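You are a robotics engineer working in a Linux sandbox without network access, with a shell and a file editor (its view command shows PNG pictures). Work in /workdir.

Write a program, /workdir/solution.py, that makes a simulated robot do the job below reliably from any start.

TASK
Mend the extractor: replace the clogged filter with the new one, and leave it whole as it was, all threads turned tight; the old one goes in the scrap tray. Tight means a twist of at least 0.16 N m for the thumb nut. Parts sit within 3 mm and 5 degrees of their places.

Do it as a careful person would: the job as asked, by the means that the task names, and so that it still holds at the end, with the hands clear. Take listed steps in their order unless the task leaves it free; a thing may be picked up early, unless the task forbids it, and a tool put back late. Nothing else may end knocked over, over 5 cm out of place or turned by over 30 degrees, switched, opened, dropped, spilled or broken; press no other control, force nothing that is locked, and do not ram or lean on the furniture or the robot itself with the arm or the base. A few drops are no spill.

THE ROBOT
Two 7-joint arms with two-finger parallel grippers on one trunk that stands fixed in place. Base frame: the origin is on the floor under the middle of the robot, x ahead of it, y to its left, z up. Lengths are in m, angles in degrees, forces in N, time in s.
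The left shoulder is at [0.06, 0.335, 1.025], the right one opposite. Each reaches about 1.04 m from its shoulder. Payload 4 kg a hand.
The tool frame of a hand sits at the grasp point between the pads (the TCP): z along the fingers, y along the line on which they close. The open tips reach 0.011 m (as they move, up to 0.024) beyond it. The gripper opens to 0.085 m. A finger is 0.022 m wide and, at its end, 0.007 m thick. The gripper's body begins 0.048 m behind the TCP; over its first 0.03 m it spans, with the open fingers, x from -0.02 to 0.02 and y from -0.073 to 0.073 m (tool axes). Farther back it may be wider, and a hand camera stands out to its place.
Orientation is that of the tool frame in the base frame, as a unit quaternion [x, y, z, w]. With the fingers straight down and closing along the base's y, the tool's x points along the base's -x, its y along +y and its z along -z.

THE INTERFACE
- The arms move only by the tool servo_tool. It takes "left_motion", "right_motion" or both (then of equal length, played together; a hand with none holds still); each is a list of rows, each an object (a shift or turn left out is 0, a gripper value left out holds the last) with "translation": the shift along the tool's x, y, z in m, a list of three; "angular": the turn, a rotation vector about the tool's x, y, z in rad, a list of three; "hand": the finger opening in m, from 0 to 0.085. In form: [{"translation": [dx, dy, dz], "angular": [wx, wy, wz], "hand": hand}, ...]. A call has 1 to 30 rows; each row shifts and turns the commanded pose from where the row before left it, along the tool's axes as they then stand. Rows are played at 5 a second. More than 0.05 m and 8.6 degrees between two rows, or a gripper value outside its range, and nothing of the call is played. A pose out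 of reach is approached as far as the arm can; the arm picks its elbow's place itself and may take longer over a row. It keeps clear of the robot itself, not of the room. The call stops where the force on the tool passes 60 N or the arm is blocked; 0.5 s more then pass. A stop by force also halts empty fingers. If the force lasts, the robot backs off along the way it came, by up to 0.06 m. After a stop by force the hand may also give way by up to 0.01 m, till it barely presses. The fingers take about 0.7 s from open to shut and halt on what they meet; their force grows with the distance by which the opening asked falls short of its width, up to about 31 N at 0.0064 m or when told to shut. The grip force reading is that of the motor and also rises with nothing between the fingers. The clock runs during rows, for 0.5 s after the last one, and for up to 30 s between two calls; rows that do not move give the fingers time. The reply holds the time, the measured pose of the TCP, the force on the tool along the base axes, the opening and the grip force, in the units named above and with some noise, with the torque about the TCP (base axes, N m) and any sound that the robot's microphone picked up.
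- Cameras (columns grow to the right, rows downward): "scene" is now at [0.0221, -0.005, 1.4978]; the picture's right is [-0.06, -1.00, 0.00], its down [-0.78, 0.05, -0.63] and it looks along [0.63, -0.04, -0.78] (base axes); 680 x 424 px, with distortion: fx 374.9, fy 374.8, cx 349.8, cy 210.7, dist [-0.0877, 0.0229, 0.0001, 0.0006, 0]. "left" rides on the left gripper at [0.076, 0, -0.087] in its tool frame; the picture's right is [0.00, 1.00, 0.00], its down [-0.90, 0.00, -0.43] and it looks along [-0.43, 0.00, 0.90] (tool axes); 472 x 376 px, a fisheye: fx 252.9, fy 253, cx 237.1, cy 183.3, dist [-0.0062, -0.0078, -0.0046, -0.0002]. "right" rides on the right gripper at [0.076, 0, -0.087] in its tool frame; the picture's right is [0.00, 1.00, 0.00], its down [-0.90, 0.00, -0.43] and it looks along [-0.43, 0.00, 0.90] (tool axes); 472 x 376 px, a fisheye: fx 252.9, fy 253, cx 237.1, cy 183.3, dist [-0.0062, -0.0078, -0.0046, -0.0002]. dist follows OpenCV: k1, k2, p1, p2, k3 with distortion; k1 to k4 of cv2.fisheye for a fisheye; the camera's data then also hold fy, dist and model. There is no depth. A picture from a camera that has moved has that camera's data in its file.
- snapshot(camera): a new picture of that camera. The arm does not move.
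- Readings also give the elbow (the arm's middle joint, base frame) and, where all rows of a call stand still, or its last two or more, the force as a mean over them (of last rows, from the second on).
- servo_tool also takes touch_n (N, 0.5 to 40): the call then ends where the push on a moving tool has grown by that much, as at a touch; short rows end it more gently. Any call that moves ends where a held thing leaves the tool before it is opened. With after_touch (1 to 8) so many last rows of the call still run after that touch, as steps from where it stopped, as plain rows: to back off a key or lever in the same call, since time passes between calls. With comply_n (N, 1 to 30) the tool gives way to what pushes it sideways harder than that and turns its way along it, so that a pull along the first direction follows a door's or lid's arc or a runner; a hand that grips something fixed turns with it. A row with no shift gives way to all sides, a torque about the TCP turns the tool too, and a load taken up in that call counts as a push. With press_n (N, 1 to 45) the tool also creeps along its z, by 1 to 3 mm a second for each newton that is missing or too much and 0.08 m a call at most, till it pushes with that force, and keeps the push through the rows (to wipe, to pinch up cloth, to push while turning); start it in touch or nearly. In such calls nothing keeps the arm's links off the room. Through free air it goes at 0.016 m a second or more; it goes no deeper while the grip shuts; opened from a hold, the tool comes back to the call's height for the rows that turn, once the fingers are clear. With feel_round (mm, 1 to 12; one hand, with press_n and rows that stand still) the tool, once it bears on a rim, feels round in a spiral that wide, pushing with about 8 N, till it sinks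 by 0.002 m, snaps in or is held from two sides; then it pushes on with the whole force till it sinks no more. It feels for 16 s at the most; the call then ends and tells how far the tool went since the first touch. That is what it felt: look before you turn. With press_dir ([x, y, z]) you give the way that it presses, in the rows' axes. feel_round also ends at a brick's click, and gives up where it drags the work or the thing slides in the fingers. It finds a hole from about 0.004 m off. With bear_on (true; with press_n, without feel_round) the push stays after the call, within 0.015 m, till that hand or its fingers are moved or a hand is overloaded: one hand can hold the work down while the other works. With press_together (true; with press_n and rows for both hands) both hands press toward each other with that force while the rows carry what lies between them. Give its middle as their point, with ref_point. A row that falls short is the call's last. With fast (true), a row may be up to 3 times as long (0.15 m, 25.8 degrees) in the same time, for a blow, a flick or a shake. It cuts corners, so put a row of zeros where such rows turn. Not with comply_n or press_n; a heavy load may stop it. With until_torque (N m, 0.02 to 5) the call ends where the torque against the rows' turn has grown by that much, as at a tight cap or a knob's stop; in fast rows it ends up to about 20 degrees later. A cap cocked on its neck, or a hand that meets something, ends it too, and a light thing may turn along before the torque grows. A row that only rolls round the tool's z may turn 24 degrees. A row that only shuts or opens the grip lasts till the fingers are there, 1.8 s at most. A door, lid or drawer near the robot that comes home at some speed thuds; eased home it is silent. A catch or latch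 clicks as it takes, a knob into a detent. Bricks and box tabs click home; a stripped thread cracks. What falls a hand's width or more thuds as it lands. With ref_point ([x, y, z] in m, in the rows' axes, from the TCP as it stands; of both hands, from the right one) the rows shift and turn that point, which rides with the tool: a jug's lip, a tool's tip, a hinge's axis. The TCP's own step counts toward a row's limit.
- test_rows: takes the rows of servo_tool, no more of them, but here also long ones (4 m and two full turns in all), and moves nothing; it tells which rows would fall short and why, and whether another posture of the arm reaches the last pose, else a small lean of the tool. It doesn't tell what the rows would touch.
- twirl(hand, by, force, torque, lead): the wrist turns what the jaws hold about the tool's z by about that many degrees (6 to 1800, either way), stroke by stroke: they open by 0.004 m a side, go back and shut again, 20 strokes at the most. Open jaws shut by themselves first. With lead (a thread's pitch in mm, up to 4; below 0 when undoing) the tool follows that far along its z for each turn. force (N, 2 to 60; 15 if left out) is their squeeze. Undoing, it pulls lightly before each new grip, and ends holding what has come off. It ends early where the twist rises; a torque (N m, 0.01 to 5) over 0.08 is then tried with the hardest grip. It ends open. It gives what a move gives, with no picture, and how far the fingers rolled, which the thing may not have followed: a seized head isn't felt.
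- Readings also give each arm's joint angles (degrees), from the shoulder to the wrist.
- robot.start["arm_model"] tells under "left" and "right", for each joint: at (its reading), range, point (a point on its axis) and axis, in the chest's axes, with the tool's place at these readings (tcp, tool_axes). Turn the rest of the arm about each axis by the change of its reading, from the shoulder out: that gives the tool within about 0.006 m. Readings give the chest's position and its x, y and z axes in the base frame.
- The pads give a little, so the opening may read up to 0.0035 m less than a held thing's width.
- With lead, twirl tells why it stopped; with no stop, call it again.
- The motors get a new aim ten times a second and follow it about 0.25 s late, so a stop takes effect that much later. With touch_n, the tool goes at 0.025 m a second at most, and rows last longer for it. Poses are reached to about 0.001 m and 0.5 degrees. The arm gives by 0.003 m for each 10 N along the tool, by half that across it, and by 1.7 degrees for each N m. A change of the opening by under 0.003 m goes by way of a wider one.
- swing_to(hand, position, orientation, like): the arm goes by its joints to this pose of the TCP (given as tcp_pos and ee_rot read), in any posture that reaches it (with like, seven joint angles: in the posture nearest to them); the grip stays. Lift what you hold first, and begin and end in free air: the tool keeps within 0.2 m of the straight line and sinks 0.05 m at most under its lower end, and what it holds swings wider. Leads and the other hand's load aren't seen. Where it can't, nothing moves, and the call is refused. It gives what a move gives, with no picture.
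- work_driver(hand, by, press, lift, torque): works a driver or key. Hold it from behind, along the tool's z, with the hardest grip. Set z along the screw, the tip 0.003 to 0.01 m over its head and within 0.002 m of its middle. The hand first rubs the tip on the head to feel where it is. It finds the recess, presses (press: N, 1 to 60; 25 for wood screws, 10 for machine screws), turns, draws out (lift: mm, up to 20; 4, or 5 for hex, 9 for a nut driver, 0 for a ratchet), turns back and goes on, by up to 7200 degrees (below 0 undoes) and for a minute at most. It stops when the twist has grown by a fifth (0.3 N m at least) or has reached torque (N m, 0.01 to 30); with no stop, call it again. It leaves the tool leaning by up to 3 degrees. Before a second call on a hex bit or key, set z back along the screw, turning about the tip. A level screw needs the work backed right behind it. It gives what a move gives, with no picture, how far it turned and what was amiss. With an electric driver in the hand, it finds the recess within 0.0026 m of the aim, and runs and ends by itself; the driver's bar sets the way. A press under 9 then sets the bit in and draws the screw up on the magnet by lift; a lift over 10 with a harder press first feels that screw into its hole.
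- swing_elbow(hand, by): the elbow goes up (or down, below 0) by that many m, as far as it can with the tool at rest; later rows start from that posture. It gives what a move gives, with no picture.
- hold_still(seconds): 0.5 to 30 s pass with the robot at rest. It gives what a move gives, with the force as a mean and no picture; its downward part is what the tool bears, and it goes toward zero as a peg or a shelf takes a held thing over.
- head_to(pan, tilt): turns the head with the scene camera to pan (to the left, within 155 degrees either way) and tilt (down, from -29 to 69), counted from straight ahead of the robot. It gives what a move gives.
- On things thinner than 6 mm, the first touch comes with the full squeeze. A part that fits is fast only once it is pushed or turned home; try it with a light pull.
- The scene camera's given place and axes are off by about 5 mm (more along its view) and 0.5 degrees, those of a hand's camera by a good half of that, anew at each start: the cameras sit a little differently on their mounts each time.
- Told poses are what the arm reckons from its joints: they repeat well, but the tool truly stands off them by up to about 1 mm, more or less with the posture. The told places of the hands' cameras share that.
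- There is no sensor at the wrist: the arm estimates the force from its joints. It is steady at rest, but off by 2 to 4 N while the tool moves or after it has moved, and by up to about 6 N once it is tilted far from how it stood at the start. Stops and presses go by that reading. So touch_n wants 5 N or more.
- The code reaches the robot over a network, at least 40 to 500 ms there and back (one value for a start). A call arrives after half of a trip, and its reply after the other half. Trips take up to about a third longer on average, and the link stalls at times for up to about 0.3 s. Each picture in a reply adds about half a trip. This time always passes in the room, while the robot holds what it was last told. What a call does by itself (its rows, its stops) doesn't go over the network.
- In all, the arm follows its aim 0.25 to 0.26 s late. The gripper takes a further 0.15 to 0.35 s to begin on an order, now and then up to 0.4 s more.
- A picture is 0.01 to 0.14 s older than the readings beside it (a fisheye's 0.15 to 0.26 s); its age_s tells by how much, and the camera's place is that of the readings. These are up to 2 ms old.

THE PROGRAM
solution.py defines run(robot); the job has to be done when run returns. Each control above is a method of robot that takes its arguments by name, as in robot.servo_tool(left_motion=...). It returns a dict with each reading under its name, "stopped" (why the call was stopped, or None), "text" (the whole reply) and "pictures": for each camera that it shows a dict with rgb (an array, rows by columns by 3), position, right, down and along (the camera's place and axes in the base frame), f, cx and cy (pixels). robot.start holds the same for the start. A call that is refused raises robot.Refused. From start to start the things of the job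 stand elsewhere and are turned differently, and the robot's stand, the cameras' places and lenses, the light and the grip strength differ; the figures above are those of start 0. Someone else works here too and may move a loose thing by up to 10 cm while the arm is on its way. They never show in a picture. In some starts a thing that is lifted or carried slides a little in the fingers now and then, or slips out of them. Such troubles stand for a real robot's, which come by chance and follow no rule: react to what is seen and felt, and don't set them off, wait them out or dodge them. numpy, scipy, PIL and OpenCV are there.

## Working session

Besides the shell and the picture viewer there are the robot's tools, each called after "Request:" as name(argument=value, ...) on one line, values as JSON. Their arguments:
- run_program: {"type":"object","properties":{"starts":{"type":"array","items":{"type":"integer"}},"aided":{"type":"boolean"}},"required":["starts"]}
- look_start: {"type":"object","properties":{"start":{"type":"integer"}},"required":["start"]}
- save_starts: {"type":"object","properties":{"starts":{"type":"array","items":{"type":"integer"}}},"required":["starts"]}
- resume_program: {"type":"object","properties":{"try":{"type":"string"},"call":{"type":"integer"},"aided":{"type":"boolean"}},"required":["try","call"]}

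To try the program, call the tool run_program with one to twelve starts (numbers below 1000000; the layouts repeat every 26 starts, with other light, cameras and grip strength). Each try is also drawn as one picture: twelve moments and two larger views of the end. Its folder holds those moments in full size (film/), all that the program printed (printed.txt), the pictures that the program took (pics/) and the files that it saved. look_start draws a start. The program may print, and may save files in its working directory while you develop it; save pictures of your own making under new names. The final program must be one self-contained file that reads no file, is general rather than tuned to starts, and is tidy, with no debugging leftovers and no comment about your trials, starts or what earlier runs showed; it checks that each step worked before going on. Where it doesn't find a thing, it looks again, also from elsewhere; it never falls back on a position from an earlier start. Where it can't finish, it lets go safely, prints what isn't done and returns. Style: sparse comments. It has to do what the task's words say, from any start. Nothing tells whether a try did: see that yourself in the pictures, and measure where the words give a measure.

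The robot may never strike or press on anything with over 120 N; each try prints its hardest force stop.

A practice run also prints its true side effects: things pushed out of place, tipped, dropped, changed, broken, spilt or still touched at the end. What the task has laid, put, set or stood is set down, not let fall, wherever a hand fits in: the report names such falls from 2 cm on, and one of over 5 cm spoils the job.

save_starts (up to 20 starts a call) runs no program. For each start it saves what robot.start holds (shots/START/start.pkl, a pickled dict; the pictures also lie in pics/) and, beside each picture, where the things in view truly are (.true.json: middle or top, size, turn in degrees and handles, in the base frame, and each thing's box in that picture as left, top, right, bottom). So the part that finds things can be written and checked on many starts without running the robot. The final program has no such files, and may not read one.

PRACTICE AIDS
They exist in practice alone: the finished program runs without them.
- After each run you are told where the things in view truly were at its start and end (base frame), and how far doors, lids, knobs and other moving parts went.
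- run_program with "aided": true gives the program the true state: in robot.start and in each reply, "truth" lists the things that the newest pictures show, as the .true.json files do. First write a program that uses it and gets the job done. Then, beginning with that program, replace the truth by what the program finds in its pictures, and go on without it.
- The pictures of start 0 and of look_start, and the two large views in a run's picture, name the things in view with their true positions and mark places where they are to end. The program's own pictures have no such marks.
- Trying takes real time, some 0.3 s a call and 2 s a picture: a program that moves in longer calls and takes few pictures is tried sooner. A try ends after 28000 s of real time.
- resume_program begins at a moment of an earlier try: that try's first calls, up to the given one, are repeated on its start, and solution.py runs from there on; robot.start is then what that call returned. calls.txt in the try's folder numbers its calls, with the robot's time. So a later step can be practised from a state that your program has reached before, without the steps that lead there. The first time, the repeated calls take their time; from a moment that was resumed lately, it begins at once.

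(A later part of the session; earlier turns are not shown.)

```bash
cd /workdir && cat src/c_job.py | sed -n 420,1000p
```

```text
        for shift in shifts:
            if shift is None:
                pose = self.sight(self.overview(), part, self.housing.pose.p, (0.3, 0.55))
                if pose is None:
                    continue
                self.update(part, pose)
                shift = (0, 0, 0)
            for _ in range(3):
                before = part.pose.p
                goal = arm.drawn_in(self.viewpoint(arm, part).moved(shift))
                self.travel(arm, goal, None if arm.load else WIDE)
                if not self.spot(arm, part, expected=False):
                    break
                if flat(part.pose.p - before) < 0.03 and not any(shift):
                    return
                shift = (0, 0, 0)
        raise Setback(f'the {part.name} is not to be seen')

    def measure_hold(self, arm):
        """Measure in the newest picture how the load sits in the fingers."""
        def worth(f):
            if part in self.nuts:
                return f.score
            # By its edges alone, a pleat can pass for a filter's end.
            contrast = frame_contrast(view, f.pose) if part is self.new else 0
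            return 1.5 * f.score + 0.45 * contrast - 22 * flat(f.pose.p - arm.tip @ arm.grasped.p)

        part, view, start = arm.load, arm.view, arm.tip @ arm.held
        if part in self.nuts:
            spread = [0.002, 0.0005, 0.0005, 0.002, 0.02, 0.001]
        else:
            spread, view = [0.005, 0.001, 0.005, 0.001, 0.15, 0.01], view.without_fingers(arm.gap)
        found = fit(view, part.edges, start, spread, arm.tip.R)
        if found.score < (0.72 if part in self.nuts else 0.82) or part is self.new:
            spread = [0.005, 0.001, 0.005, 0.002, 0.15, 0.01]
            drops = (-0.014, -0.009, -0.004, 0, 0.005) if part in self.nuts else (0, 0.004, 0.008)
            slides = [(arm.tip @ Pose([x, 0, 0], rot('y', pitch)) @ arm.grasped).moved(-drop * UP)
                      for x in (-0.006, 0, 0.006) for drop in drops for pitch in (-24, -12, 0, 12, 24)]
            slid = max((fit(view, part.edges, s, spread, arm.tip.R) for s in slides), key=worth)
            found = slid if worth(slid) > worth(found) + 0.06 else found
        if found.score < 0.5:
            raise Setback(f'the {part.name} is not seen in the fingers')
        arm.held, arm.hold_view = arm.tip.inv() @ found.pose, view

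    def pleats_kept(self, arm):
        """Whether the held filter looks in the newest picture as it did in the one before."""
        corners = arm.hold_view.camera @ arm.view.camera.inv() @ arm.tip @ arm.held @ grid(*[(-0.055, 0.055)] * 2)
        kept = same_pleats(arm.hold_view, arm.view, corners)
        if kept:
            arm.hold_view = arm.view.without_fingers(arm.gap)
        return kept

    def hold_kept(self, arm):
        """Whether the load sits in the fingers as it did; if not, it is measured anew."""
        before = arm.held
        if arm.load is not self.new:
            self.measure_hold(arm)
            change = before.inv() @ arm.held
            return np.linalg.norm(change.p) < 0.0015 and change.tilt < 3
        if self.pleats_kept(arm):
            return True
        # The dark filter's outline shows only against the bare bench.
        self.hover(arm, *self.parking(arm), arm.yaw)
        return False

    # -------- getting ready

    def survey(self):
        for pan in (0, 25, -25):
            view = self.overview(pan)
            for z in (0.82, 0.78, 0.86, 0.74, 0.90):
                starts = search(view, closed_extractor_edges, (0.65, 0), (0.25, 0.4), z, 0.003, range(0, 180, 4))
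                found = max((fit(view, closed_extractor_edges, start, [0.01] * 3 + [0.003, 0.003, 0.1])
                             for start in starts), key=lambda f: f.score * f.seen)
                if found.score * found.seen > 0.62:
                    self.update(self.guard, found.pose)
                    self.table = found.pose.p[2] - HOUSING_HEIGHT - GUARD_THICKNESS
                    for part in (self.new, self.tray):
                        part.pose = self.sight(view, part, found.pose.p, (0.3, 0.55)) or part.pose
                    if self.new.pose and self.tray.pose:
                        self.map_bench(view)
                        return True
        raise Setback('the extractor, the new filter and the scrap tray are not all to be seen')

    def map_bench(self, view):
        points, rgb, seen = view.plan(self.housing.pose.p, (0.3, 0.55), self.table, CELL)
        front = self.housing.pose.p + grid(np.linspace(-0.17, -0.11, 7), np.linspace(-0.12, 0.08, 11))
        front[:, 2] = self.table
        r, g, b = np.moveaxis((cv2.GaussianBlur(rgb, (0, 0), 0.8) + 1) / view.colour(front), -1, 0)
        bare = (r > 0.5) & (np.abs(g / r - 1) < 0.06) & (b < 1.05 * r)
        taped = (r > 0.7) & (g > 0.82 * r) & (b < 0.85 * g)
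        free = cv2.medianBlur(np.uint8(seen & (bare | taped)), 3) > 0
        under_filter = box_distance(points.reshape(-1, 3), self.new.pose, self.new.half, 1, -1) < 0.02
        self.bench = points, free | under_filter.reshape(free.shape)

    def calibrate(self, arm):
        """Find where the camera sits on the hand, from two looks at the guard half a turn apart."""
        for _ in range(2):
            before, looks = self.guard.pose.p, []
            for yaw in (arm.work_yaw + 180 * arm.sign, arm.work_yaw):
                self.travel(arm, arm.drawn_in(Pose([*before[:2], self.carry], down(yaw))), WIDE)
                view = arm.look().without_fingers(arm.gap)
                starts = [start for z in before[2] + np.array([-0.007, 0, 0.007])
                          for start in search(view, guard_edges, before, (0.13, 0.13), z, 0.002, range(0, 180, 3))]
                found = max(best_fits(view, guard_edges, starts, [0.02, 0.02, 0.01, 0.005, 0.005, 0.2]), key=merit)
                if found.score < 0.62:
                    self.locate(arm, self.guard)
                    raise Setback('the guard is not where it was')
                looks.append((arm.tip.R, found.pose))
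            (R1, first), (R2, second) = looks
            error = np.linalg.lstsq((R1 - R2)[:, :2], first.p - second.p, rcond=None)[0]
            if np.linalg.norm(error) > 0.014:
                raise Setback('the guard was moved')
            arm.camera_place[:2] -= error
            seen = second.level(second.p[2]).moved(-R2[:, :2] @ error)
            self.update(self.guard, seen)
            if flat(seen.p - before) < 0.04:
                break
        if not self.level_felt:
            self.feel_level(arm, before)
        level = self.table + HOUSING_HEIGHT + GUARD_THICKNESS
        arm.camera_place[2] += seen.p[2] - level
        self.update(self.guard, seen.level(level))
        return True

    def feel_level(self, arm, scene_guard):
        """Touch a nut to learn the true height, and set the head camera's findings right by it."""
        top = min((nut.pose.p for nut in self.nuts), key=lambda p: flat(p - arm.shoulder))
        above = Pose(top + 0.014 * UP, down(arm.work_yaw))
        self.travel(arm, above, 0.0)
        arm.settle(above)
        if arm.feel_down(top[2] - 0.014, 5) < 0.003:
            raise Setback('no nut is felt where it was seen')
        level = arm.tip.p[2] - NUT_HEIGHT
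        self.rise(arm)
        shift = np.r_[self.guard.pose.p[:2], level] - scene_guard
        self.table, self.level_felt = level - HOUSING_HEIGHT - GUARD_THICKNESS, True
        if flat(shift) < 0.03:
            self.scene_shift = shift
        shift = np.r_[self.scene_shift[:2], shift[2]]
        self.new.pose, self.tray.pose = self.new.pose.moved(shift), self.tray.pose.moved(shift)
        self.bench = self.bench[0] + shift, self.bench[1]

    # -------- picking and placing

    def free_spots(self, arm, part, lasting=True):
        """Points of the bench within the arm's reach and with room for a part, the best first."""
        points, bare = self.bench
        edge = int(np.median([np.argmax(column) for column in bare.T if column.any()]))
        taken = np.zeros_like(bare)
        others = [(other.pose, other.half) for other in self.parts if other is not part and other.pose]
        if self.guard_spot is not None and part is not self.guard and lasting:
            others.append((self.guard.put_at(self.guard_spot, None), self.guard.half))
        for pose, half in others + [(Pose(pose.p), np.array([0.02, 0.02])) for pose in part.failed_places]:
            taken |= (box_distance(points.reshape(-1, 3), pose, half, 1, -1) < 0).reshape(bare.shape)

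        def room(mask, half):
            kernel = np.ones(2 * np.rint(half[::-1] / CELL).astype(int) + 1)
            inside = cv2.erode(np.uint8(mask), kernel, borderValue=0)
            return cv2.distanceTransform(inside, cv2.DIST_L2, 3) * CELL

        inland = points[..., 0] - points[edge, 0, 0]
        if part in self.nuts:
            near, gap = self.stud(part), room(bare & ~taken, part.half)
            cost = 10 * np.maximum(0.033 - gap, 0) + np.maximum(0.16 - inland, 0)
            cost += 9 * ~self.nearest_arm(near).reaches(points)
        else:
            near = self.housing.pose.p + [-0.1, 0.15 * arm.sign, 0]
            gap, overhang = room((bare | (inland < 1.5 * CELL)) & ~taken, part.half), part.half[1] - inland
            backdrop = 0.02 * (part is self.new)
            cost = 10 * np.maximum(0.025 + backdrop - gap, 0) + 5 * np.maximum(overhang + backdrop, 0)
            cost += 9 * (overhang > 0.04)
        cost = cost + np.linalg.norm(points[..., :2] - near[:2], axis=-1) + 9 * (gap < 0.011)
        cost += 9 * ~arm.reaches(points)
        points, cost = points[::2, ::2].reshape(-1, 3), cost[::2, ::2].ravel()
        for i in np.argsort(cost)[:min((cost < 9).sum(), 600)]:
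            yield np.r_[points[i, :2], self.table]

    def placing(self, arm, target, turns, yaw=None):
        """The handiest pose of the hand that puts its load at target, turned by one of turns."""
        poses = [target.swivelled(turn) @ arm.held.inv() for turn in turns]
        yaw = arm.work_yaw if yaw is None else yaw
        return min(poses, key=lambda pose: self.awkwardness(arm, pose, arm.width + 0.02, arm.load, yaw))

    def turns(self, part):
        return range(0, 360, 15 if part in self.nuts else 180)

    def grasp(self, arm, part, bound_for):
        """The handiest grasp among those with which the hand reaches bound_for."""
        options = []
        for pose, cost in part.grasps(part.pose):
            cost += self.awkwardness(arm, pose, part.opening(pose) - 0.002, part, arm.work_yaw)
            if bound_for:
                ends = [bound_for.turned(turn) @ part.pose.inv() @ pose for turn in (0, 180)]
                cost += 0.3 * min(self.awkwardness(arm, end, 0.0, part, arm.work_yaw) for end in ends)
            options.append((cost, pose))
        _, pose = min(options, key=lambda option: option[0])
        if arm.overreach(pose) > 0.006:
            raise Setback(f'the {part.name} is out of reach')
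        return pose

    def pick(self, arm, part, bound_for=None):
        """Take up a part that has just been located."""
        grasp = self.grasp(arm, part, bound_for)
        try:
            for _ in range(3):
                before = part.pose.p
                self.travel(arm, grasp.moved(part.approach()), part.opening(grasp))
                if not self.spot(arm, part):
                    raise Setback(f'the {part.name} is no longer there')
                grasp = self.grasp(arm, part, bound_for)
                if np.linalg.norm(part.pose.p - before) < 0.005:
                    break
            self.close_on(arm, part, grasp)
        except Setback:
            part.failed_grasps.append(grasp)
            raise
        part.failed_grasps.clear()
        if not self.take_up(arm, part):
            raise Setback(f'the {part.name} is stuck')

    def close_on(self, arm, part, grasp):
        self.travel(arm, grasp.moved(part.approach()), part.opening(grasp))
        arm.settle(grasp.moved(part.approach()))
        if part.pose.tilt > 3 and part not in self.nuts:
            arm.go(grasp, step=0.0025, touch_n=7)
        elif arm.feel_down(grasp.p[2], 7) > 0.004:
            raise Setback(f'the fingers do not get down beside the {part.name}')
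        arm.grip(0.0)
        if not part.fills(arm.gap):
            arm.grip(part.opening(grasp))
            raise Setback(f'the fingers did not close on the {part.name}')

    def take_up(self, arm, part):
        """Lift what the fingers have closed on; if it holds fast, leave it."""
        arm.load, arm.width = part, arm.gap
        arm.held = arm.grasped = part.squared(arm.tip.inv() @ part.pose, arm.gap)
        part.fell, part.failed_places, start = False, [], arm.tip
        height, force = (0.012, 7) if part in self.nuts else (0.03, 12)
        if arm.go(start.moved(height * UP), step=0.004, touch_n=force):
            arm.feel_down(start.p[2])
            self.release(arm)
            return False
        if part in self.nuts:
            arm.go(start.moved(0.038 * UP), step=0.02)
        elif part is not self.new:
            self.rise(arm)
        arm.look()
        self.measure_hold(arm)
        return True

    def release(self, arm):
        part, arm.load = arm.load, None
        part.pose = arm.tip @ arm.held
        arm.grip(arm.width + 0.013)

    def hover(self, arm, target, turns, yaw=None):
        self.travel(arm, self.placing(arm, target, turns, yaw).moved(0.035 * UP))
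        arm.look()
        self.measure_hold(arm)

    def set_down(self, arm, target, turns):
        """Set the load down gently; tells whether it met its support at the right height."""
        part = arm.load
        self.hover(arm, target, turns)
        goal = self.placing(arm, target, turns, arm.yaw)
        goal.p[2] = max(goal.p[2], self.table + 0.011 * flat(goal.R[:, 2]))
        arm.go(goal.moved(0.02 * UP), step=0.02)
        short = arm.feel_down(goal.p[2] - 0.004)
        if short > 0.008:
            return False
        if short < 0.001:
            arm.feel_down(goal.p[2] - 0.018)
        self.release(arm)
        self.update(part, part.pose if target.tilt > 25 else part.pose.level(target.p[2]))
        self.rise(arm)
        return True

    def parking(self, arm):
        """A place for the load. A nut that is not yet upright there needs room for the next grasp."""
        def handy(hand, pose):
            return self.awkwardness(hand, pose, arm.width + 0.02, part, hand.heading(pose.R)) < 1.5

        part = arm.load
        sample = part.put_at(np.zeros(3), arm.held)
        if sample.tilt < 25:
            for spot in self.free_spots(arm, part):
                pose = self.placing(arm, sample.moved(spot), self.turns(part))
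                if handy(arm, pose):
                    return sample.moved(spot), self.turns(part)
        else:
            own, grasps = self.nearest_arm(self.stud(part)), list(part.grasps(sample))
            least = min(cost for _, cost in grasps)
            grasps = [sample.inv() @ grasp for grasp, cost in grasps if cost < least + 1.5]
            for spot in self.free_spots(arm, part, lasting=False):
                for place in (sample.moved(spot).swivelled(turn) for turn in range(0, 360, 30)):
                    if handy(arm, place @ arm.held.inv()) and any(handy(own, place @ grasp) for grasp in grasps):
                        return place, [0]
        raise Setback(f'there is no free place for the {part.name}')

    def put_aside(self, arm):
        part = arm.load
        for _ in range(3):
            place, turns = self.parking(arm)
            part.failed_places.append(place)
            if self.set_down(arm, place, turns):
                return
        raise Setback(f'the {part.name} does not get down onto the bench')

    def fit_onto(self, arm, base, place, drop, yaw=None):
        """Bring the load to its place on base, from drop above it, and let go once it is down."""
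        part, misses = arm.load, 0
        slack, lowest = (0.005, -FILTER_SINK) if part is self.new else (0.0025, 0.0)

        def goal():
            target = base.pose.level(base.pose.p[2]) @ Pose(place)
            return self.placing(arm, target, self.turns(part), yaw)

        for _ in range(7):
            if arm.held.tilt < 130:
                raise Setback(f'the {part.name} is held too aslant')
            self.locate(arm, base)
            if base is self.guard and not self.guard_seated():
                raise Setback('the guard is no longer on the studs')
            if not self.hold_kept(arm):
                continue
            if arm.overreach(goal().moved(drop * UP)) > 0.007 or goal().p[2] < base.pose.p[2] + lowest:
                raise Setback(f'the {part.name} is held too awkwardly')
            self.travel(arm, goal().moved((drop + 0.003) * UP))
            before, view = goal(), arm.look()
            if not self.hold_kept(arm):
                continue
            if base is self.guard and not (self.spot(arm, base, view) and flat(goal().p - before.p) < 0.003):
                continue
            arm.settle(goal().moved(drop * UP))
            z = goal().p[2]
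            arm.feel_down(z - 0.003)
            for way in ({}, {'feel_round': 3}):
                if z + slack < arm.tip.p[2] < z + drop - 0.002:
                    arm.play([STILL] * 10, press_n=8, press_dir=(-UP @ arm.tip.R).tolist(), **way)
            if arm.tip.p[2] < z + slack and (part is not self.new or arm.look() and self.pleats_kept(arm)):
                self.release(arm)
                return
            misses += 1
            if misses == 3:
                break
        raise Setback(f'the {part.name} does not go into its place')

    # -------- the nuts

    def stud(self, nut):
        return self.housing.pose @ (nut.seat + GUARD_THICKNESS * UP)

    def nearest_arm(self, point):
        return min(self.arms, key=lambda arm: flat(point - arm.shoulder))

    def find_nut(self, nut):
        """Find a loose nut. One that fell or strayed is set upright near its stud."""
        def arm_for(point):
            return own if own.reaches(point, 0.02) and point[1] * own.sign > -0.2 else self.nearest_arm(point)

        own = self.nearest_arm(self.stud(nut))
        for _ in range(6):
            self.locate(arm_for(nut.pose.p), nut)
            if flat(nut.pose.p - self.stud(nut)) < 0.006 and nut.pose.tilt < 25:
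                nut.on_stud, nut.fell = True, False
                return
            if self.on_bench(nut) and own.reaches(nut.pose.p, 0.02) and not nut.fell:
                return
            nut.fell, arm = True, arm_for(nut.pose.p)
            self.pick(arm, nut)
            self.put_aside(arm)
        raise Setback('the thumb nut does not come to stand upright')

    def spot_on_stud(self, arm, nut):
        if not self.spot(arm, nut) or flat(nut.pose.p - self.stud(nut)) > 0.007:
            nut.on_stud, nut.fell = False, True
            raise Setback('the thumb nut is not seen on its stud')

    def round_nut(self, arm, nut, yaw, look):
        """Set the open fingers round a nut on its stud, upright and at this yaw."""
        if arm.gap < NUT_OPEN - 0.004:
            arm.grip(NUT_OPEN)
        if abs(arm.yaw - yaw) > 10:
            arm.play(roll(arm.yaw - yaw) + [STILL])
        if look:
            self.spot_on_stud(arm, nut)
        arm.settle(Pose(nut.pose.p + nut.depth * UP, down(yaw)), 0.0008)

    def reach_nut(self, arm, nut):
        self.locate(arm, self.guard)
        yaw = arm.work_yaw if nut.pose.p[1] * arm.sign > self.guard.pose.p[1] * arm.sign else 3 * arm.work_yaw
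        for _ in range(3):
            before = nut.pose.p
            above = Pose(before + 0.006 * UP, down(yaw))
            if arm.overreach(above) > 0.008:
                raise Setback('the thumb nut is out of reach')
            self.travel(arm, above, NUT_OPEN)
            self.spot_on_stud(arm, nut)
            if flat(nut.pose.p - before) < 0.004:
                break
        arm.settle(Pose(nut.pose.p + 0.004 * UP, down(yaw)), 0.0015)
        if arm.feel_down(nut.pose.p[2] + nut.depth, 7) > 0.004:
            raise Setback('the fingers do not get down beside the thumb nut')

    def follow_thread(self, nut, degrees):
        low = (self.guard.pose @ nut.seat)[2]
        nut.risen = np.clip(nut.pose.p[2] - low - PITCH * degrees / 360, 0, THREAD)
        nut.pose = Pose([*nut.pose.p[:2], low + nut.risen])

    def unscrew(self, arm, nut):
        self.reach_nut(arm, nut)
        yaw, needed = arm.middle_yaw - STROKE / 2, int(360 * THREAD / PITCH / STROKE)
        for stroke in range(needed + 6):
            self.round_nut(arm, nut, yaw, stroke % 3 == 0)
            arm.play([SHUT] + roll(-STROKE, -PITCH * STROKE / 360) + [{'hand': NUT_OPEN}] + roll(STROKE))
            self.follow_thread(nut, -STROKE)
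            if stroke >= needed:
                self.round_nut(arm, nut, arm.work_yaw, True)
                arm.grip(0.0)
                nut.on_stud = False
                if abs(arm.gap - nut.width) < 0.002 and self.take_up(arm, nut):
                    return
                nut.on_stud = True
        raise Setback('the thumb nut does not come off')

    def tighten(self, arm, nut):
        self.reach_nut(arm, nut)
        yaw = arm.middle_yaw + STROKE / 2
        for stroke in range(13):
            self.round_nut(arm, nut, yaw, stroke % 3 == 0)
            sink = PITCH * STROKE / 360 + 0.001 * (stroke == 0)
            firm = arm.play([SHUT] + roll(STROKE, sink), until_torque=TIGHT)
            self.follow_thread(nut, yaw - arm.yaw)
            if firm or stroke > 7:
                self.round_nut(arm, nut, arm.middle_yaw + 60, True)
                stopped = arm.twirl(360, torque=TIGHT if stroke < 10 else 0.2, lead=1000 * PITCH)
                arm.grip(NUT_OPEN)
                if stopped and 'torque' in stopped:
                    return
                self.follow_thread(nut, 360)
        raise Setback('the thumb nut does not come tight')

    def nut_rise(self, arm, nut):
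        """How far a nut stands above its seat, by touch."""
        top = self.guard.pose @ nut.seat
        above = Pose([*nut.pose.p[:2], top[2] + THREAD + 0.006], down(arm.yaw))
        arm.go(above, step=0.01)
        arm.grip(0.0)
        arm.feel_down(top[2] - 0.004, 5)
        rise = arm.tip.p[2] - top[2]
        self.rise(arm)
        return rise

    # -------- the steps; each tells whether its aim is seen to be reached

    def take_nut_off(self, nut):
        arm = self.nearest_arm(self.stud(nut))
        if self.guard_spot is None:
            self.guard_spot = next(self.free_spots(self.right, self.guard), None)
        if not nut.on_stud:
            self.find_nut(nut)
        if not nut.on_stud:
            return True
        self.unscrew(arm, nut)
        self.put_aside(arm)
        return False

    def take_guard_off(self):
        arm = self.right
        self.locate(arm, self.guard)
        if self.on_bench(self.guard) and self.guard.pose.tilt < 3:
            self.guard_spot = None
            return True
        self.pick(arm, self.guard)
        self.put_aside(arm)
        return False

    def tray_floor(self, arm):
        floor = self.tray.pose.level(self.table + self.tray.height - TRAY_DEPTH + self.old.height)
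        return floor.moved(0.012 * floor.R[:, 0] * np.sign(floor.R[:, 0] @ (arm.shoulder - floor.p)))

    def scrap_old_filter(self):
        arm, turns = self.left, range(0, 360, 90)
        self.old.pose = self.old.pose or self.filter_seat()
        self.locate(arm, self.tray)
        self.locate(arm, self.old)
        corners = self.tray.pose.inv() @ self.old.pose @ self.old.outline()
        if (np.abs(corners[:, :2]) < self.tray.half).all() and corners[:, 2].max() < -0.006 and not self.old.fell:
            return True
        self.pick(arm, self.old)
        self.hover(arm, self.tray_floor(arm), turns)
        if not self.spot(arm, self.tray, arm.view):
            self.locate(arm, self.tray)
        if not self.set_down(arm, self.tray_floor(arm), turns):
            raise Setback('the clogged filter does not get down into the tray')
        return False

    def fit_new_filter(self):
        arm = self.right
        self.locate(arm, self.new)
        if self.new.is_at(self.filter_seat(), 0.001) and not self.new.fell:
            return True
        from_bench = self.on_bench(self.new)
        self.pick(arm, self.new, self.filter_seat())
        if from_bench and arm.width < Filter.TAB / 2:
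            self.fit_onto(arm, self.housing, -FILTER_SINK * UP, FILTER_SINK + self.new.height + 0.02)
        else:
            self.put_aside(arm)
        return False

    def fit_guard(self):
        arm = self.right
        self.locate(arm, self.guard)
        if self.guard_seated() and not self.guard.fell:
            return True
        self.pick(arm, self.guard, self.housing.pose.moved(GUARD_THICKNESS * UP))
        self.fit_onto(arm, self.housing, GUARD_THICKNESS * UP, 0.023)
        return False

    def fit_nut(self, nut):
        arm = self.nearest_arm(self.stud(nut))
        if not self.guard_seated() and not self.fit_guard():
            return False
        if not nut.on_stud:
            self.find_nut(nut)
        if not nut.on_stud:
            self.pick(arm, nut)
            outward = self.stud(nut) - self.housing.pose.p
            yaw = arm.heading(down(np.degrees(np.arctan2(outward[1], outward[0]))))
            self.fit_onto(arm, self.guard, nut.seat + THREAD * UP, 0.011, yaw)
            nut.on_stud, nut.risen = True, THREAD
        self.tighten(arm, nut)
        if self.nut_rise(arm, nut) < 0.002:
            return True
        self.unscrew(arm, nut)
        raise Setback('the thumb nut came tight before it was down')

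    # -------- the whole

    def recover(self):
        """Empty the hands without letting anything fall, and lift them."""
        for arm in self.arms:
            for attempt in range(4):
                try:
                    if not arm.load and arm.gap < NUT_OPEN - 0.005:
                        arm.grip(min(arm.gap + 0.014, NUT_OPEN))
                    if arm.cramped:
                        self.rest(arm)
                    if arm.load and attempt < 2:
                        arm.grip(0.0)
                        self.put_aside(arm)
                    elif arm.load:
                        arm.load.fell = True
                        arm.feel_down(self.table)
                        self.release(arm)
                    self.rise(arm)
                    break
                except (Setback, self.robot.Refused) as trouble:
                    print(f'While clearing the {arm.side} hand: {trouble}')

    def persist(self, aim, step, *arguments):
        for _ in range(8):
            try:
                if step(*arguments):
                    print(f'Done: {aim}.')
                    return True
            except (Setback, self.robot.Refused) as trouble:
                print(f'Trying to {aim}: {trouble}')
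                self.recover()
        return False

    def steps(self):
        yield 'find the parts', self.survey
        first = min(self.arms, key=lambda arm: min(flat(nut.pose.p - arm.shoulder) for nut in self.nuts))
        for arm in sorted(self.arms, key=lambda arm: arm is not first):
            yield f'calibrate the {arm.side} camera', self.calibrate, arm
        self.nuts.sort(key=lambda nut: -nut.pose.p[1])
        for side, nut in zip(('left', 'right'), self.nuts):
            yield f'take off the {side} thumb nut', self.take_nut_off, nut
        yield 'take off the guard', self.take_guard_off
```

```bash
cd /workdir && cat src/c_job.py | sed -n 1000,1100p; cat src/z_debug.py; cat dev/lg.sh; cat dev/t42.py; ls runs | tail -15
```

```text
        yield 'take off the guard', self.take_guard_off
        yield 'put the clogged filter in the scrap tray', self.scrap_old_filter
        yield 'fit the new filter', self.fit_new_filter
        yield 'fit the guard', self.fit_guard
        for side, nut in zip(('right', 'left'), self.nuts[::-1]):
            yield f'fit and tighten the {side} thumb nut', self.fit_nut, nut
        yield 'see that the clogged filter is still in the scrap tray', self.scrap_old_filter


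def run(robot):
    job = Job(robot)
    for aim, *step in job.steps():
        if not job.persist(aim, *step):
            print(f'Not done: could not {aim}; the later steps are left undone too.')
            break
    job.recover()
    for arm in job.arms:
        job.persist(f'clear the {arm.side} hand', lambda: job.rest(arm) or True)


import pickle, sys, traceback
_LOG = open('log.txt', 'w'); _S = {'t': 0, 'n': 0, 'truth': None, 'k': 0}
def _w(*a): print('%6.1f #%d' % (_S['t'], _S['n']), *a, file=_LOG, flush=True)
def _mm(p): return np.round(np.asarray(p) * 1000, 1).tolist()
def _ps(p): return 'None' if p is None else '%s y%.1f t%.1f' % (_mm(p.p), p.yaw, p.tilt)
class _Robot:
    def __init__(s, r): s.r = r; s.start = r.start; s.Refused = r.Refused
    def __getattr__(s, name):
        def f(**kw):
            _S['n'] += 1
            if _S['t'] > 3500: raise SystemError('too long')
            rep = getattr(s.r, name)(**kw)
            _S['t'] = rep.get('clock', _S['t']); _S['truth'] = rep.get('truth') or _S['truth']
            if name != 'snapshot':
                side = kw.get('hand') or ('left' if 'left_motion' in kw else 'right' if 'right_motion' in kw else None)
                if side:
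                    rows = kw.get(side + '_motion', [])
                    if rows != [STILL]:
                        tip = Pose(rep[side + '_tcp_pos'], Rotation.from_quat(rep[side + '_ee_rot']).as_matrix()) @ TIP
                        _w('   ', name[:5], side[0], len(rows), {k: v for k, v in kw.items() if 'motion' not in k and k not in ('hand', 'press_dir')} or '', _mm(tip.p), 'q3,7', rep[side + '_joint angles'][2], rep[side + '_joint angles'][6], 'f', rep[side + '_contact_force'], 'tz', rep[side + '_torque'][2], 'gap', rep[side + '_finger_gap'], rep[side + '_grip_force'], (rep['stopped'] or '').replace('the force on the tool changed by as much as was asked', 'touch').split('; the commanded')[0], [(k, v) for k, v in rep.items() if not k.startswith(('left_', 'right_', 'chest', 'head', 'text', 'stopped', 'clock', 'truth', 'pictures', 'left joints', 'right joints', 'stops so'))] or '')
            return rep
        return f
_NAMES = {'extractor': 'fume extractor', 'guard': 'filter guard'}
_TOP = {'extractor': 0.031, 'guard': -0.008, 'clogged filter': 0.0, 'new filter': 0.0, 'thumb nut': 0.009, 'scrap tray': 0.015}
def _err(part, pose):
    T = [t for t in _S['truth'] or [] if t['name'] == _NAMES.get(part.name, part.name)]
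    if not T or pose is None: return ''
    t = min(T, key=lambda t: flat(pose.p - t['centre']))
    return 'ERR %s true yaw %s tilt %s' % (_mm(pose.p - t['centre'] - _TOP[part.name] * pose.R[:, 2]), t['yaw'], t.get('tilt'))
_fits = []
_fit0 = fit
def fit(*a, **k):
    f = _fit0(*a, **k); _fits.append(f); return f
def _dump(tag, view, **k):
    pickle.dump(dict(n=_S['n'], p=view.camera.p, R=view.camera.R, **k), open('views.pkl', 'ab'))
_sight0 = Job.sight
def _sight(s, view, part, middle, half, *more):
    state = dict(parts=[(None if q.pose is None else (q.pose.p, q.pose.R), q.fell, getattr(q, 'on_stud', None)) for q in s.parts], index=s.parts.index(part), args=(middle, half, *more), open=np.packbits(view.open > 0), truth=_S['truth'])
    n0 = len(_fits) if _S['k'] else 0; del _fits[n0:]; _S['k'] += 1
    try: pose = _sight0(s, view, part, middle, half, *more)
    finally: _S['k'] -= 1
    top = sorted(_fits, key=lambda f: -f.score); mine = [f for f in _fits if pose is not None and np.allclose(f.pose.p, pose.p)]
    _w('  sight', part.name, _ps(pose), ['%.2f/%.2f' % (f.score, f.seen) for f in mine[:1]], 'others', ['%.2f' % f.score for f in top if pose is None or flat(f.pose.p - pose.p) > 0.002 or abs(wrap(f.pose.yaw - pose.yaw, 180)) > 5][:2], len(_fits), _err(part, pose))
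    if _S['k']: del _fits[n0:]
    _dump('sight', view, part=part.name, last=None if part.pose is None else (part.pose.p, part.pose.R), table=s.table, got=None if pose is None else (pose.p, pose.R), **state)
    return pose
Job.sight = _sight
_hold0 = Job.measure_hold
def _hold(s, arm):
    view = arm.view
    del _fits[:]; before = arm.tip @ arm.held
    _dump('hold', view, part=arm.load.name, tip=(arm.tip.p, arm.tip.R), held=(arm.held.p, arm.held.R), gap=arm.gap, truth=_S['truth'])
    try: _hold0(s, arm)
    finally:
        now = arm.tip @ arm.held
        _w('  hold', arm.load.name, 'change', _mm((now.p - before.p) @ arm.tip.R), np.round(np.degrees(to_vec(now.R @ before.R.T) @ arm.tip.R), 1).tolist(), '%.2f' % max(f.score for f in _fits), len(_fits), _ps(now), _err(arm.load, now))
Job.measure_hold = _hold
_kept0 = Job.pleats_kept
_corr0 = np.corrcoef
def _kept(s, arm):
    _dump('hold', arm.view, part=arm.load.name, tip=(arm.tip.p, arm.tip.R), held=(arm.held.p, arm.held.R), gap=arm.gap, truth=_S['truth'])
    m = []
    def corr(*a): c = _corr0(*a); m.append(c[0, 1]); return c
    np.corrcoef = corr
    k = _kept0(s, arm); np.corrcoef = _corr0
    _w('  pleats', k, np.round(m[8:11], 2), 'max %.2f' % max(m), _ps(arm.tip @ arm.held), _err(arm.load, arm.tip @ arm.held))
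    return k
Job.pleats_kept = _kept
def _trace(name):
    f0 = getattr(Job, name)
    def f(s, *a, **k):
        _w(name, *[getattr(x, 'name', None) or getattr(x, 'side', None) or (_ps(x) if isinstance(x, Pose) else '') for x in a])
        try: r = f0(s, *a, **k)
        except Exception as e:
            if not getattr(e, 'told', 0): _w('!!', name, repr(e)); e.told = 1
            raise
        if name == 'calibrate': _w('  camera', _mm(a[0].camera_place), 'table', s.table, 'shift', _mm(s.scene_shift), _ps(s.guard.pose))
        if name in ('nut_rise',): _w('  ->', name, r)
        return r
    setattr(Job, name, f)
for _n in 'survey calibrate feel_level locate pick take_up release hover set_down fit_onto unscrew tighten nut_rise recover find_nut'.split(): _trace(_n)
_run0 = run
def run(robot):
    try: _run0(_Robot(robot))
    except Exception: _w(traceback.format_exc()); raise
#!/bin/bash
# lg.sh run from to [all]
awk -v a=$2 -v b=$3 '{n=substr($2,2)+0} n>=a&&n<=b' runs/$1/log.txt | if [ -n "$4" ]; then grep -v '  hold_'; else grep -v '  servo\|  hold_\| locate \| recover$'; fi | sed 's/^ *[0-9.]* //; s/  */ /g; s/true yaw/ty/; s/clogged filter/old/g; s/thumb nut/nut/g; s/stopped in row/row/; s/(left hand)//; s/(right hand)//' | cut -c1-${W:-150}
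import sys; sys.path[:0]=['dev']
from rp import *
ims=[]
for a in sys.argv[2:]:
    run,ns=a.split(':'); R=records(run)
    for n in map(int,ns.split(',')):
        r=min(R,key=lambda r:abs(r['n']-n)); im=cv2.imread(r['file'])
        if im.shape[1]>500: im=cv2.resize(im,(472,294))
        cv2.putText(im,f"{run[9:]} {r['n']}",(5,20),0,0.6,(0,255,0),2); ims.append(im)
mont(ims,int(sys.argv[1]))
026_start19
026_start3
026_start7
027_start100
027_start101
027_start102
027_start103
027_start104
027_start105
027_start106
027_start107
027_start108
027_start109
027_start110
027_start111
```

```bash
cd /workdir && python dev/t42.py 3 027_start101:296,302,312,327,333,340; W=170 dev/lg.sh 027_start101 285 380
```

```text
#291 sight nut [698.0, 21.5, 843.3] y-0.0 t0.0 ['0.87/1.00'] others ['0.27', '0.24'] 9 ERR [0.0, -0.5, -0.7] ty 75.0 tilt 0
#302 sight nut [698.0, 21.2, 841.0] y-0.0 t0.0 ['0.86/1.00'] others ['0.26', '0.21'] 9 ERR [0.0, -0.8, -0.0] ty -45.0 tilt 0
#312 sight nut None [] others ['0.36', '0.28'] 9 
#312 !! tighten Setback('the nut is not seen on its stud')
#313 find_nut nut
#316 sight nut [697.5, 21.5, 840.4] y0.0 t0.0 ['0.84/1.00'] others ['0.67', '0.67'] 54 ERR [-0.5, -0.5, 0.4] ty 167.0 tilt 0
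#316 tighten left nut
#319 sight guard [697.9, 94.2, 822.0] y90.0 t0.1 ['0.79/0.90'] others ['0.56', '0.56'] 22 ERR [-0.1, 0.2, -0.0] ty -90.0 tilt 0
#323 sight nut [697.5, 21.5, 839.7] y-0.0 t0.0 ['0.90/1.00'] others ['0.28', '0.25'] 9 ERR [-0.5, -0.5, -0.3] ty 167.0 tilt 0
#327 sight nut [698.0, 21.2, 839.6] y-0.0 t0.0 ['0.84/1.00'] others ['0.27', '0.21'] 9 ERR [-0.0, -0.8, -0.4] ty 167.0 tilt 0
#333 sight nut None [] others ['0.34', '0.32'] 9 
#333 !! tighten Setback('the nut is not seen on its stud')
#334 find_nut nut
#337 sight nut [697.6, 21.4, 840.2] y0.0 t0.0 ['0.84/1.00'] others ['0.68', '0.65'] 54 ERR [-0.4, -0.6, 0.2] ty 163.0 tilt 0
#337 tighten left nut
#340 sight guard [697.6, 94.1, 822.0] y90.0 t0.0 ['0.80/0.90'] others ['0.58', '0.58'] 22 ERR [-0.4, 0.1, 0.0] ty -90.0 tilt 0
#344 sight nut [698.1, 21.4, 839.6] y-0.0 t0.0 ['0.90/1.00'] others ['0.27', '0.27'] 9 ERR [0.1, -0.6, -0.4] ty 163.0 tilt 0
#348 sight nut [697.9, 21.1, 839.5] y-0.0 t0.0 ['0.87/1.00'] others ['0.30', '0.24'] 9 ERR [-0.1, -0.9, -0.5] ty 163.0 tilt 0
#353 sight nut [697.9, 21.2, 840.1] y-0.0 t0.0 ['0.85/1.00'] others ['0.36', '0.34'] 9 ERR [-0.1, -0.8, 0.1] ty 163.0 tilt 0
#354 twirl l 0 {'by': 360, 'force': 30, 'torque': 0.25, 'lead': 1.0} [698.0, 21.7, 826.8] q3,7 -24.9 -58.9 f [-0.6, -0.8, 0.9] tz -0.02 gap 0.0384 0.0 the twist at the wr
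#355 nut_rise left nut
#359 -> nut_rise -0.0002019433519171443
#359 find_nut nut
#362 sight nut [589.9, 192.1, 757.9] y0.0 t0.0 ['0.85/1.00'] others ['0.82', '0.58'] 27 ERR [-0.1, -0.9, -0.1] ty 13.0 tilt 0
#362 pick left nut
#366 sight nut [590.0, 192.3, 757.7] y-0.0 t0.0 ['0.82/1.00'] others ['0.64', '0.51'] 81 ERR [-0.0, -0.7, -0.3] ty 13.0 tilt 0
#372 take_up left nut
#376 hold nut change [-0.5, 0.1, -0.0] [-0.0, 0.0, 0.0] 0.82 1 [589.4, 192.7, 795.5] y-0.0 t0.2 ERR [-0.6, -0.3, -0.5] ty 13.0 tilt 0
#376 fit_onto left guard 
#380 sight guard [697.7, 94.1, 822.2] y89.9 t0.0 ['0.84/0.80'] others ['0.46', '0.45'] 22 ERR [-0.3, 0.1, 0.2] ty -90.0 tilt 0
#380 hold nut change [0.1, 0.1, -0.0] [-0.0, 0.2, -0.0] 0.74 1 [697.9, 165.0, 893.2] y-15.1 t0.3 ERR [-0.1, -0.0, 0.2] ty -2.0 tilt 0
```

View /workdir/dev/m.png

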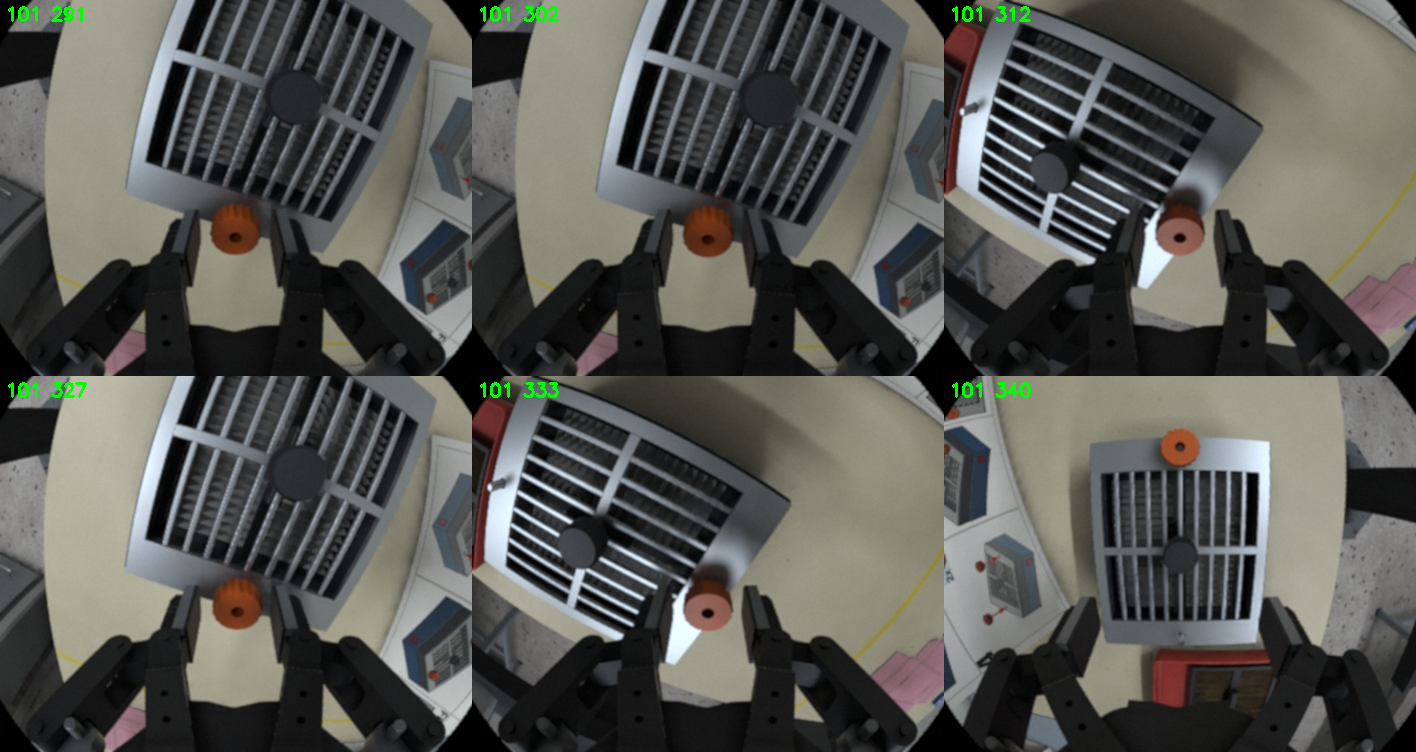

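```bash
cd /workdir && W=200 dev/lg.sh 027_start101 286 356 all | grep -v sight; grep -h twirl runs/027_start1*/log.txt | sed 's/.*lead.: 1.0}//' | cut -c1-260
```

```text
#286 servo l 13 [697.6, 22.0, 830.8] q3,7 25.5 -130.5 f [-0.7, -0.4, 1.3] tz -0.11 gap 0.0384 0.0 
#287 servo l 13 {'until_torque': 0.25} [697.6, 21.9, 830.2] q3,7 -33.0 137.6 f [-0.6, -0.9, 3.8] tz -0.03 gap 0.0259 35.2 
#288 servo l 1 [697.7, 21.7, 829.6] q3,7 -32.9 137.6 f [-0.2, 0.5, -0.3] tz -0.08 gap 0.0387 0.0 
#289 servo l 13 [697.7, 21.4, 830.0] q3,7 34.3 -128.7 f [-0.8, -0.4, 0.5] tz 0.05 gap 0.0387 0.1 
#292 servo l 13 {'until_torque': 0.25} [697.7, 21.7, 828.8] q3,7 -36.7 136.9 f [0.6, -0.5, 0.4] tz 0.07 gap 0.0259 35.0 
#293 servo l 1 [697.7, 21.7, 828.8] q3,7 -36.7 136.9 f [0.2, -0.3, -0.3] tz 0.02 gap 0.0387 0.0 
#294 servo l 13 [697.6, 21.7, 828.4] q3,7 34.8 -128.8 f [0.1, -1.0, 0.6] tz 0.0 gap 0.0387 0.1 
#295 servo l 13 {'until_torque': 0.25} [697.7, 21.7, 828.1] q3,7 -35.8 137.2 f [0.0, -0.6, 3.2] tz -0.07 gap 0.0253 34.9 
#296 servo l 1 [697.5, 21.5, 826.8] q3,7 -35.8 137.2 f [0.0, 0.1, 0.5] tz -0.02 gap 0.0384 0.1 
#297 servo l 13 [698.0, 21.6, 827.2] q3,7 34.8 -128.6 f [0.1, -0.2, 0.6] tz -0.06 gap 0.0384 0.1 
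#298 servo l 13 {'until_torque': 0.25} [697.6, 21.6, 826.4] q3,7 -40.7 136.0 f [-0.1, 0.3, 0.5] tz 0.09 gap 0.0259 34.9 
#299 servo l 1 [697.6, 21.6, 826.5] q3,7 -40.6 136.0 f [-0.2, 0.8, 0.7] tz -0.05 gap 0.0384 0.0 
#300 servo l 13 [697.1, 21.6, 825.6] q3,7 34.8 -128.9 f [-0.8, 0.1, 0.2] tz -0.04 gap 0.0384 0.1 
#303 servo l 3 [698.8, 21.2, 828.5] q3,7 34.8 -128.8 f [0.2, -0.1, 1.1] tz -0.14 gap 0.0384 0.0 
#304 servo l 3 [697.8, 21.3, 827.2] q3,7 34.8 -128.1 f [-0.4, 0.6, 1.3] tz -0.01 gap 0.0384 0.1 
#305 servo l 13 {'until_torque': 0.25} [697.9, 21.6, 826.8] q3,7 -41.0 136.1 f [-0.7, -1.7, -0.5] tz -0.05 gap 0.0259 35.1 
#306 servo l 1 [697.9, 21.5, 826.7] q3,7 -41.0 136.0 f [-0.6, -0.2, -1.5] tz -0.11 gap 0.0378 0.0 
#307 servo l 13 [697.3, 20.9, 826.6] q3,7 39.3 -127.4 f [-0.1, 0.1, 0.3] tz -0.08 gap 0.0378 0.0 
#308 servo l 13 {'until_torque': 0.25} [697.7, 21.4, 826.3] q3,7 -15.1 89.2 f [-0.4, 0.2, 0.7] tz -0.32 gap 0.0253 34.7 row 12 : the torque grew by the amount asked 
#309 servo l 1 [697.6, 21.5, 826.2] q3,7 -15.0 88.6 f [1.0, -0.5, -0.8] tz -0.1 gap 0.0384 0.1 
#310 servo l 8 [698.2, 22.2, 826.7] q3,7 33.1 -49.1 f [-1.1, -1.1, -1.3] tz -0.11 gap 0.0384 0.1 
#312 !! tighten Setback('the nut is not seen on its stud')
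#312 recover
#313 servo l 4 [697.9, 22.0, 875.5] q3,7 32.5 -52.4 f [-1.0, -1.1, -1.4] tz -0.07 gap 0.0384 0.1 
#313 find_nut nut
#313 locate left nut
#314 servo l 18 [698.1, 31.3, 875.9] q3,7 12.5 73.9 f [0.2, -0.7, -0.1] tz -0.18 gap 0.0848 0.1 
#316 tighten left nut
#316 locate left guard
#317 servo l 4 [698.0, 108.0, 876.3] q3,7 13.3 82.6 f [-0.3, -0.8, -0.4] tz -0.02 gap 0.0848 0.0 
#320 servo l 25 [697.9, 21.5, 875.5] q3,7 40.5 -110.9 f [0.4, 0.5, 0.4] tz -0.05 gap 0.0384 0.1 
#321 servo l 4 {'touch_n': 12} [696.9, 20.8, 846.1] q3,7 40.2 -109.5 f [-1.1, 0.7, 0.8] tz 0.04 gap 0.0384 0.1 
#324 servo l 9 {'touch_n': 7} [697.3, 20.8, 826.6] q3,7 43.1 -107.7 f [0.9, 0.0, 1.1] tz 0.02 gap 0.0384 0.1 
#325 servo l 2 [696.9, 20.5, 826.7] q3,7 44.1 -126.7 f [-0.3, -0.8, -0.7] tz 0.05 gap 0.0384 0.1 
#328 servo l 3 [698.5, 21.0, 826.2] q3,7 44.0 -127.0 f [-0.8, 0.4, 1.0] tz -0.01 gap 0.0384 0.1 
#329 servo l 13 {'until_torque': 0.25} [697.8, 22.3, 826.6] q3,7 34.5 -106.9 f [-3.1, 0.5, 1.1] tz -0.33 gap 0.0253 34.3 row 3 : the torque grew by the amount asked 
#330 servo l 1 [697.7, 22.2, 826.6] q3,7 34.5 -107.1 f [-1.0, -1.4, 0.0] tz -0.09 gap 0.0384 0.0 
#331 servo l 4 [698.0, 21.9, 826.8] q3,7 -2.8 -56.4 f [-0.5, -0.5, 0.0] tz -0.02 gap 0.0384 0.1 
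#333 !! tighten Setback('the nut is not seen on its stud')
#333 recover
#334 servo l 4 [697.7, 21.8, 875.7] q3,7 -2.3 -56.1 f [-1.1, -0.9, 0.2] tz -0.03 gap 0.0384 0.1 
#334 find_nut nut
#334 locate left nut
#335 servo l 18 [698.0, 31.0, 876.8] q3,7 -23.0 63.3 f [-0.8, 0.4, -0.2] tz 0.03 gap 0.0851 0.0 
#337 tighten left nut
#337 locate left guard
#338 servo l 4 [698.5, 108.3, 876.0] q3,7 -24.0 69.1 f [-0.4, -1.0, -1.1] tz -0.07 gap 0.0851 0.0 
#341 servo l 25 [696.8, 21.9, 875.9] q3,7 10.6 -114.4 f [0.1, 0.6, 0.1] tz -0.02 gap 0.0381 0.1 
#342 servo l 4 {'touch_n': 12} [698.8, 20.8, 845.5] q3,7 10.8 -113.9 f [0.1, -0.8, 1.4] tz -0.05 gap 0.0381 0.1 
#345 servo l 9 {'touch_n': 7} [698.1, 20.7, 826.9] q3,7 10.7 -113.5 f [-0.6, -0.6, 1.2] tz 0.04 gap 0.0381 0.0 
#346 servo l 2 [697.9, 20.5, 826.5] q3,7 23.5 -130.9 f [-0.4, -0.7, 1.3] tz -0.02 gap 0.0381 0.0 
#349 servo l 13 {'until_torque': 0.25} [698.0, 20.4, 826.6] q3,7 23.6 -130.1 f [0.6, -0.2, 0.5] tz -0.15 gap 0.0256 35.0 row 2 : the torque grew by the amount asked 
#350 servo l 1 [698.0, 20.5, 826.7] q3,7 23.7 -130.6 f [-0.8, -0.7, 0.9] tz -0.07 gap 0.0387 0.0 
#351 servo l 5 [698.4, 20.6, 826.5] q3,7 -25.4 -60.9 f [-1.3, -0.3, 0.6] tz 0.02 gap 0.0387 0.0 
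#354 twirl l 0 {'by': 360, 'force': 30, 'torque': 0.25, 'lead': 1.0} [698.0, 21.7, 826.8] q3,7 -24.9 -58.9 f [-0.6, -0.8, 0.9] tz -0.02 gap 0.0384 0.0 the twist at the wrist rose to the torque asked f
#355 servo l 1 [698.0, 21.7, 826.9] q3,7 -24.9 -58.9 f [-0.5, -1.0, 1.1] tz -0.05 gap 0.0384 0.2 
#355 nut_rise left nut
#356 servo l 4 [697.3, 21.2, 852.3] q3,7 -24.6 -58.0 f [-1.7, -1.0, -1.1] tz 0.02 gap 0.0384 0.1 
 [697.5, -28.0, 827.5] q3,7 -32.4 55.6 f [2.0, 1.5, -1.6] tz -0.04 gap 0.0384 0.0 the twist at the wrist rose to the torque asked for [('fingers rolled', 2.0), ('strokes', 2)]
 [698.1, 117.9, 829.3] q3,7 47.9 -56.3 f [-1.5, 2.1, -0.4] tz 0.05 gap 0.0392 0.0 the twist at the wrist rose to the torque asked for [('fingers rolled', 31.0), ('strokes', 2)]
 [698.0, 21.7, 826.8] q3,7 -24.9 -58.9 f [-0.6, -0.8, 0.9] tz -0.02 gap 0.0384 0.0 the twist at the wrist rose to the torque asked for [('fingers rolled', 2.0), ('strokes', 2)]
 [698.8, 167.9, 828.2] q3,7 47.9 -12.4 f [0.5, -1.4, 0.8] tz 0.04 gap 0.039 0.0 the twist at the wrist rose to the torque asked for [('fingers rolled', 1.0), ('strokes', 2)]
 [647.7, -78.6, 827.6] q3,7 -52.1 35.1 f [0.3, 0.4, -0.5] tz -0.09 gap 0.0392 0.0 the twist at the wrist rose to the torque asked for [('fingers rolled', 2.0), ('strokes', 2)]
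 [648.5, 67.9, 827.5] q3,7 50.5 -26.2 f [-0.3, -0.6, -1.0] tz 0.02 gap 0.0385 0.0 the twist at the wrist rose to the torque asked for [('fingers rolled', 2.0), ('strokes', 2)]
 [697.0, -178.4, 827.7] q3,7 -49.7 56.5 f [-0.3, 0.1, -0.3] tz -0.11 gap 0.0384 0.1 the twist at the wrist rose to the torque asked for [('fingers rolled', 1.0), ('strokes', 2)]
 [697.3, -31.7, 826.2] q3,7 -32.2 51.8 f [0.3, -0.3, -1.4] tz 0.11 gap 0.0384 0.1 the twist at the wrist rose to the torque asked for [('fingers rolled', 1.0), ('strokes', 2)]
 [647.9, -28.4, 826.7] q3,7 -47.3 43.1 f [2.0, -0.2, 0.5] tz 0.05 gap 0.0385 0.1 the twist at the wrist rose to the torque asked for [('fingers rolled', 1.0), ('strokes', 2)]
 [647.7, 117.8, 827.6] q3,7 46.0 -22.4 f [-0.5, 0.0, -2.0] tz -0.08 gap 0.0393 0.0 the twist at the wrist rose to the torque asked for [('fingers rolled', 1.0), ('strokes', 2)]
 [697.7, -127.9, 826.8] q3,7 -47.7 54.3 f [1.0, -1.6, -0.9] tz -0.27 gap 0.0385 0.0 the twist at the wrist rose to the torque asked for [('fingers rolled', 2.0), ('strokes', 2)]
 [698.1, 18.0, 828.4] q3,7 34.1 -47.3 f [1.4, -0.7, -2.6] tz -0.04 gap 0.0393 0.1 the twist at the wrist rose to the torque asked for [('fingers rolled', 2.0), ('strokes', 2)]
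 [697.1, -77.7, 827.9] q3,7 -37.9 44.6 f [0.5, 1.0, 1.4] tz 0.02 gap 0.0388 0.0 the twist at the wrist rose to the torque asked for [('fingers rolled', 2.0), ('strokes', 2)]
 [697.9, 66.6, 828.7] q3,7 39.2 -24.6 f [-1.2, 0.3, 0.3] tz 0.07 gap 0.0384 0.1 the twist at the wrist rose to the torque asked for [('fingers rolled', 11.0), ('strokes', 2)]
 [697.1, -128.6, 826.1] q3,7 -42.4 54.8 f [-0.6, 0.8, 0.0] tz 0.14 gap 0.0384 0.1 the twist at the wrist rose to the torque asked for [('fingers rolled', 1.0), ('strokes', 2)]
 [698.2, 19.9, 827.5] q3,7 26.5 -42.5 f [1.1, -0.8, -0.8] tz -0.02 gap 0.0384 0.0 the twist at the wrist rose to the torque asked for [('fingers rolled', 2.0), ('strokes', 2)]
 [647.3, -78.2, 827.5] q3,7 -51.1 39.1 f [0.4, 0.0, -0.4] tz 0.02 gap 0.0384 0.0 the twist at the wrist rose to the torque asked for [('fingers rolled', 2.0), ('strokes', 2)]
 [648.0, 68.3, 828.1] q3,7 52.8 -25.9 f [-0.4, -1.3, 3.7] tz -0.06 gap 0.0384 0.0 the twist at the wrist rose to the torque asked for [('fingers rolled', 2.0), ('strokes', 2)]
 [696.8, -76.1, 827.8] q3,7 -39.7 54.7 f [-0.9, 1.2, -0.3] tz 0.01 gap 0.0384 0.0 the twist at the wrist rose to the torque asked for [('fingers rolled', 2.0), ('strokes', 2)]
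 [698.3, 68.3, 828.2] q3,7 39.8 -38.4 f [0.9, -2.3, -1.2] tz 0.05 gap 0.0393 0.0 the twist at the wrist rose to the torque asked for [('fingers rolled', 1.0), ('strokes', 2)]
 [698.3, -127.2, 827.2] q3,7 -44.3 52.2 f [-1.4, 0.7, -2.6] tz 0.0 gap 0.0384 0.0 the twist at the wrist rose to the torque asked for [('fingers rolled', 2.0), ('strokes', 2)]
 [697.2, 18.8, 827.6] q3,7 34.2 -37.9 f [-0.5, -0.6, 0.6] tz -0.03 gap 0.0384 0.1 the twist at the wrist rose to the torque asked for [('fingers rolled', 2.0), ('strokes', 2)]
```

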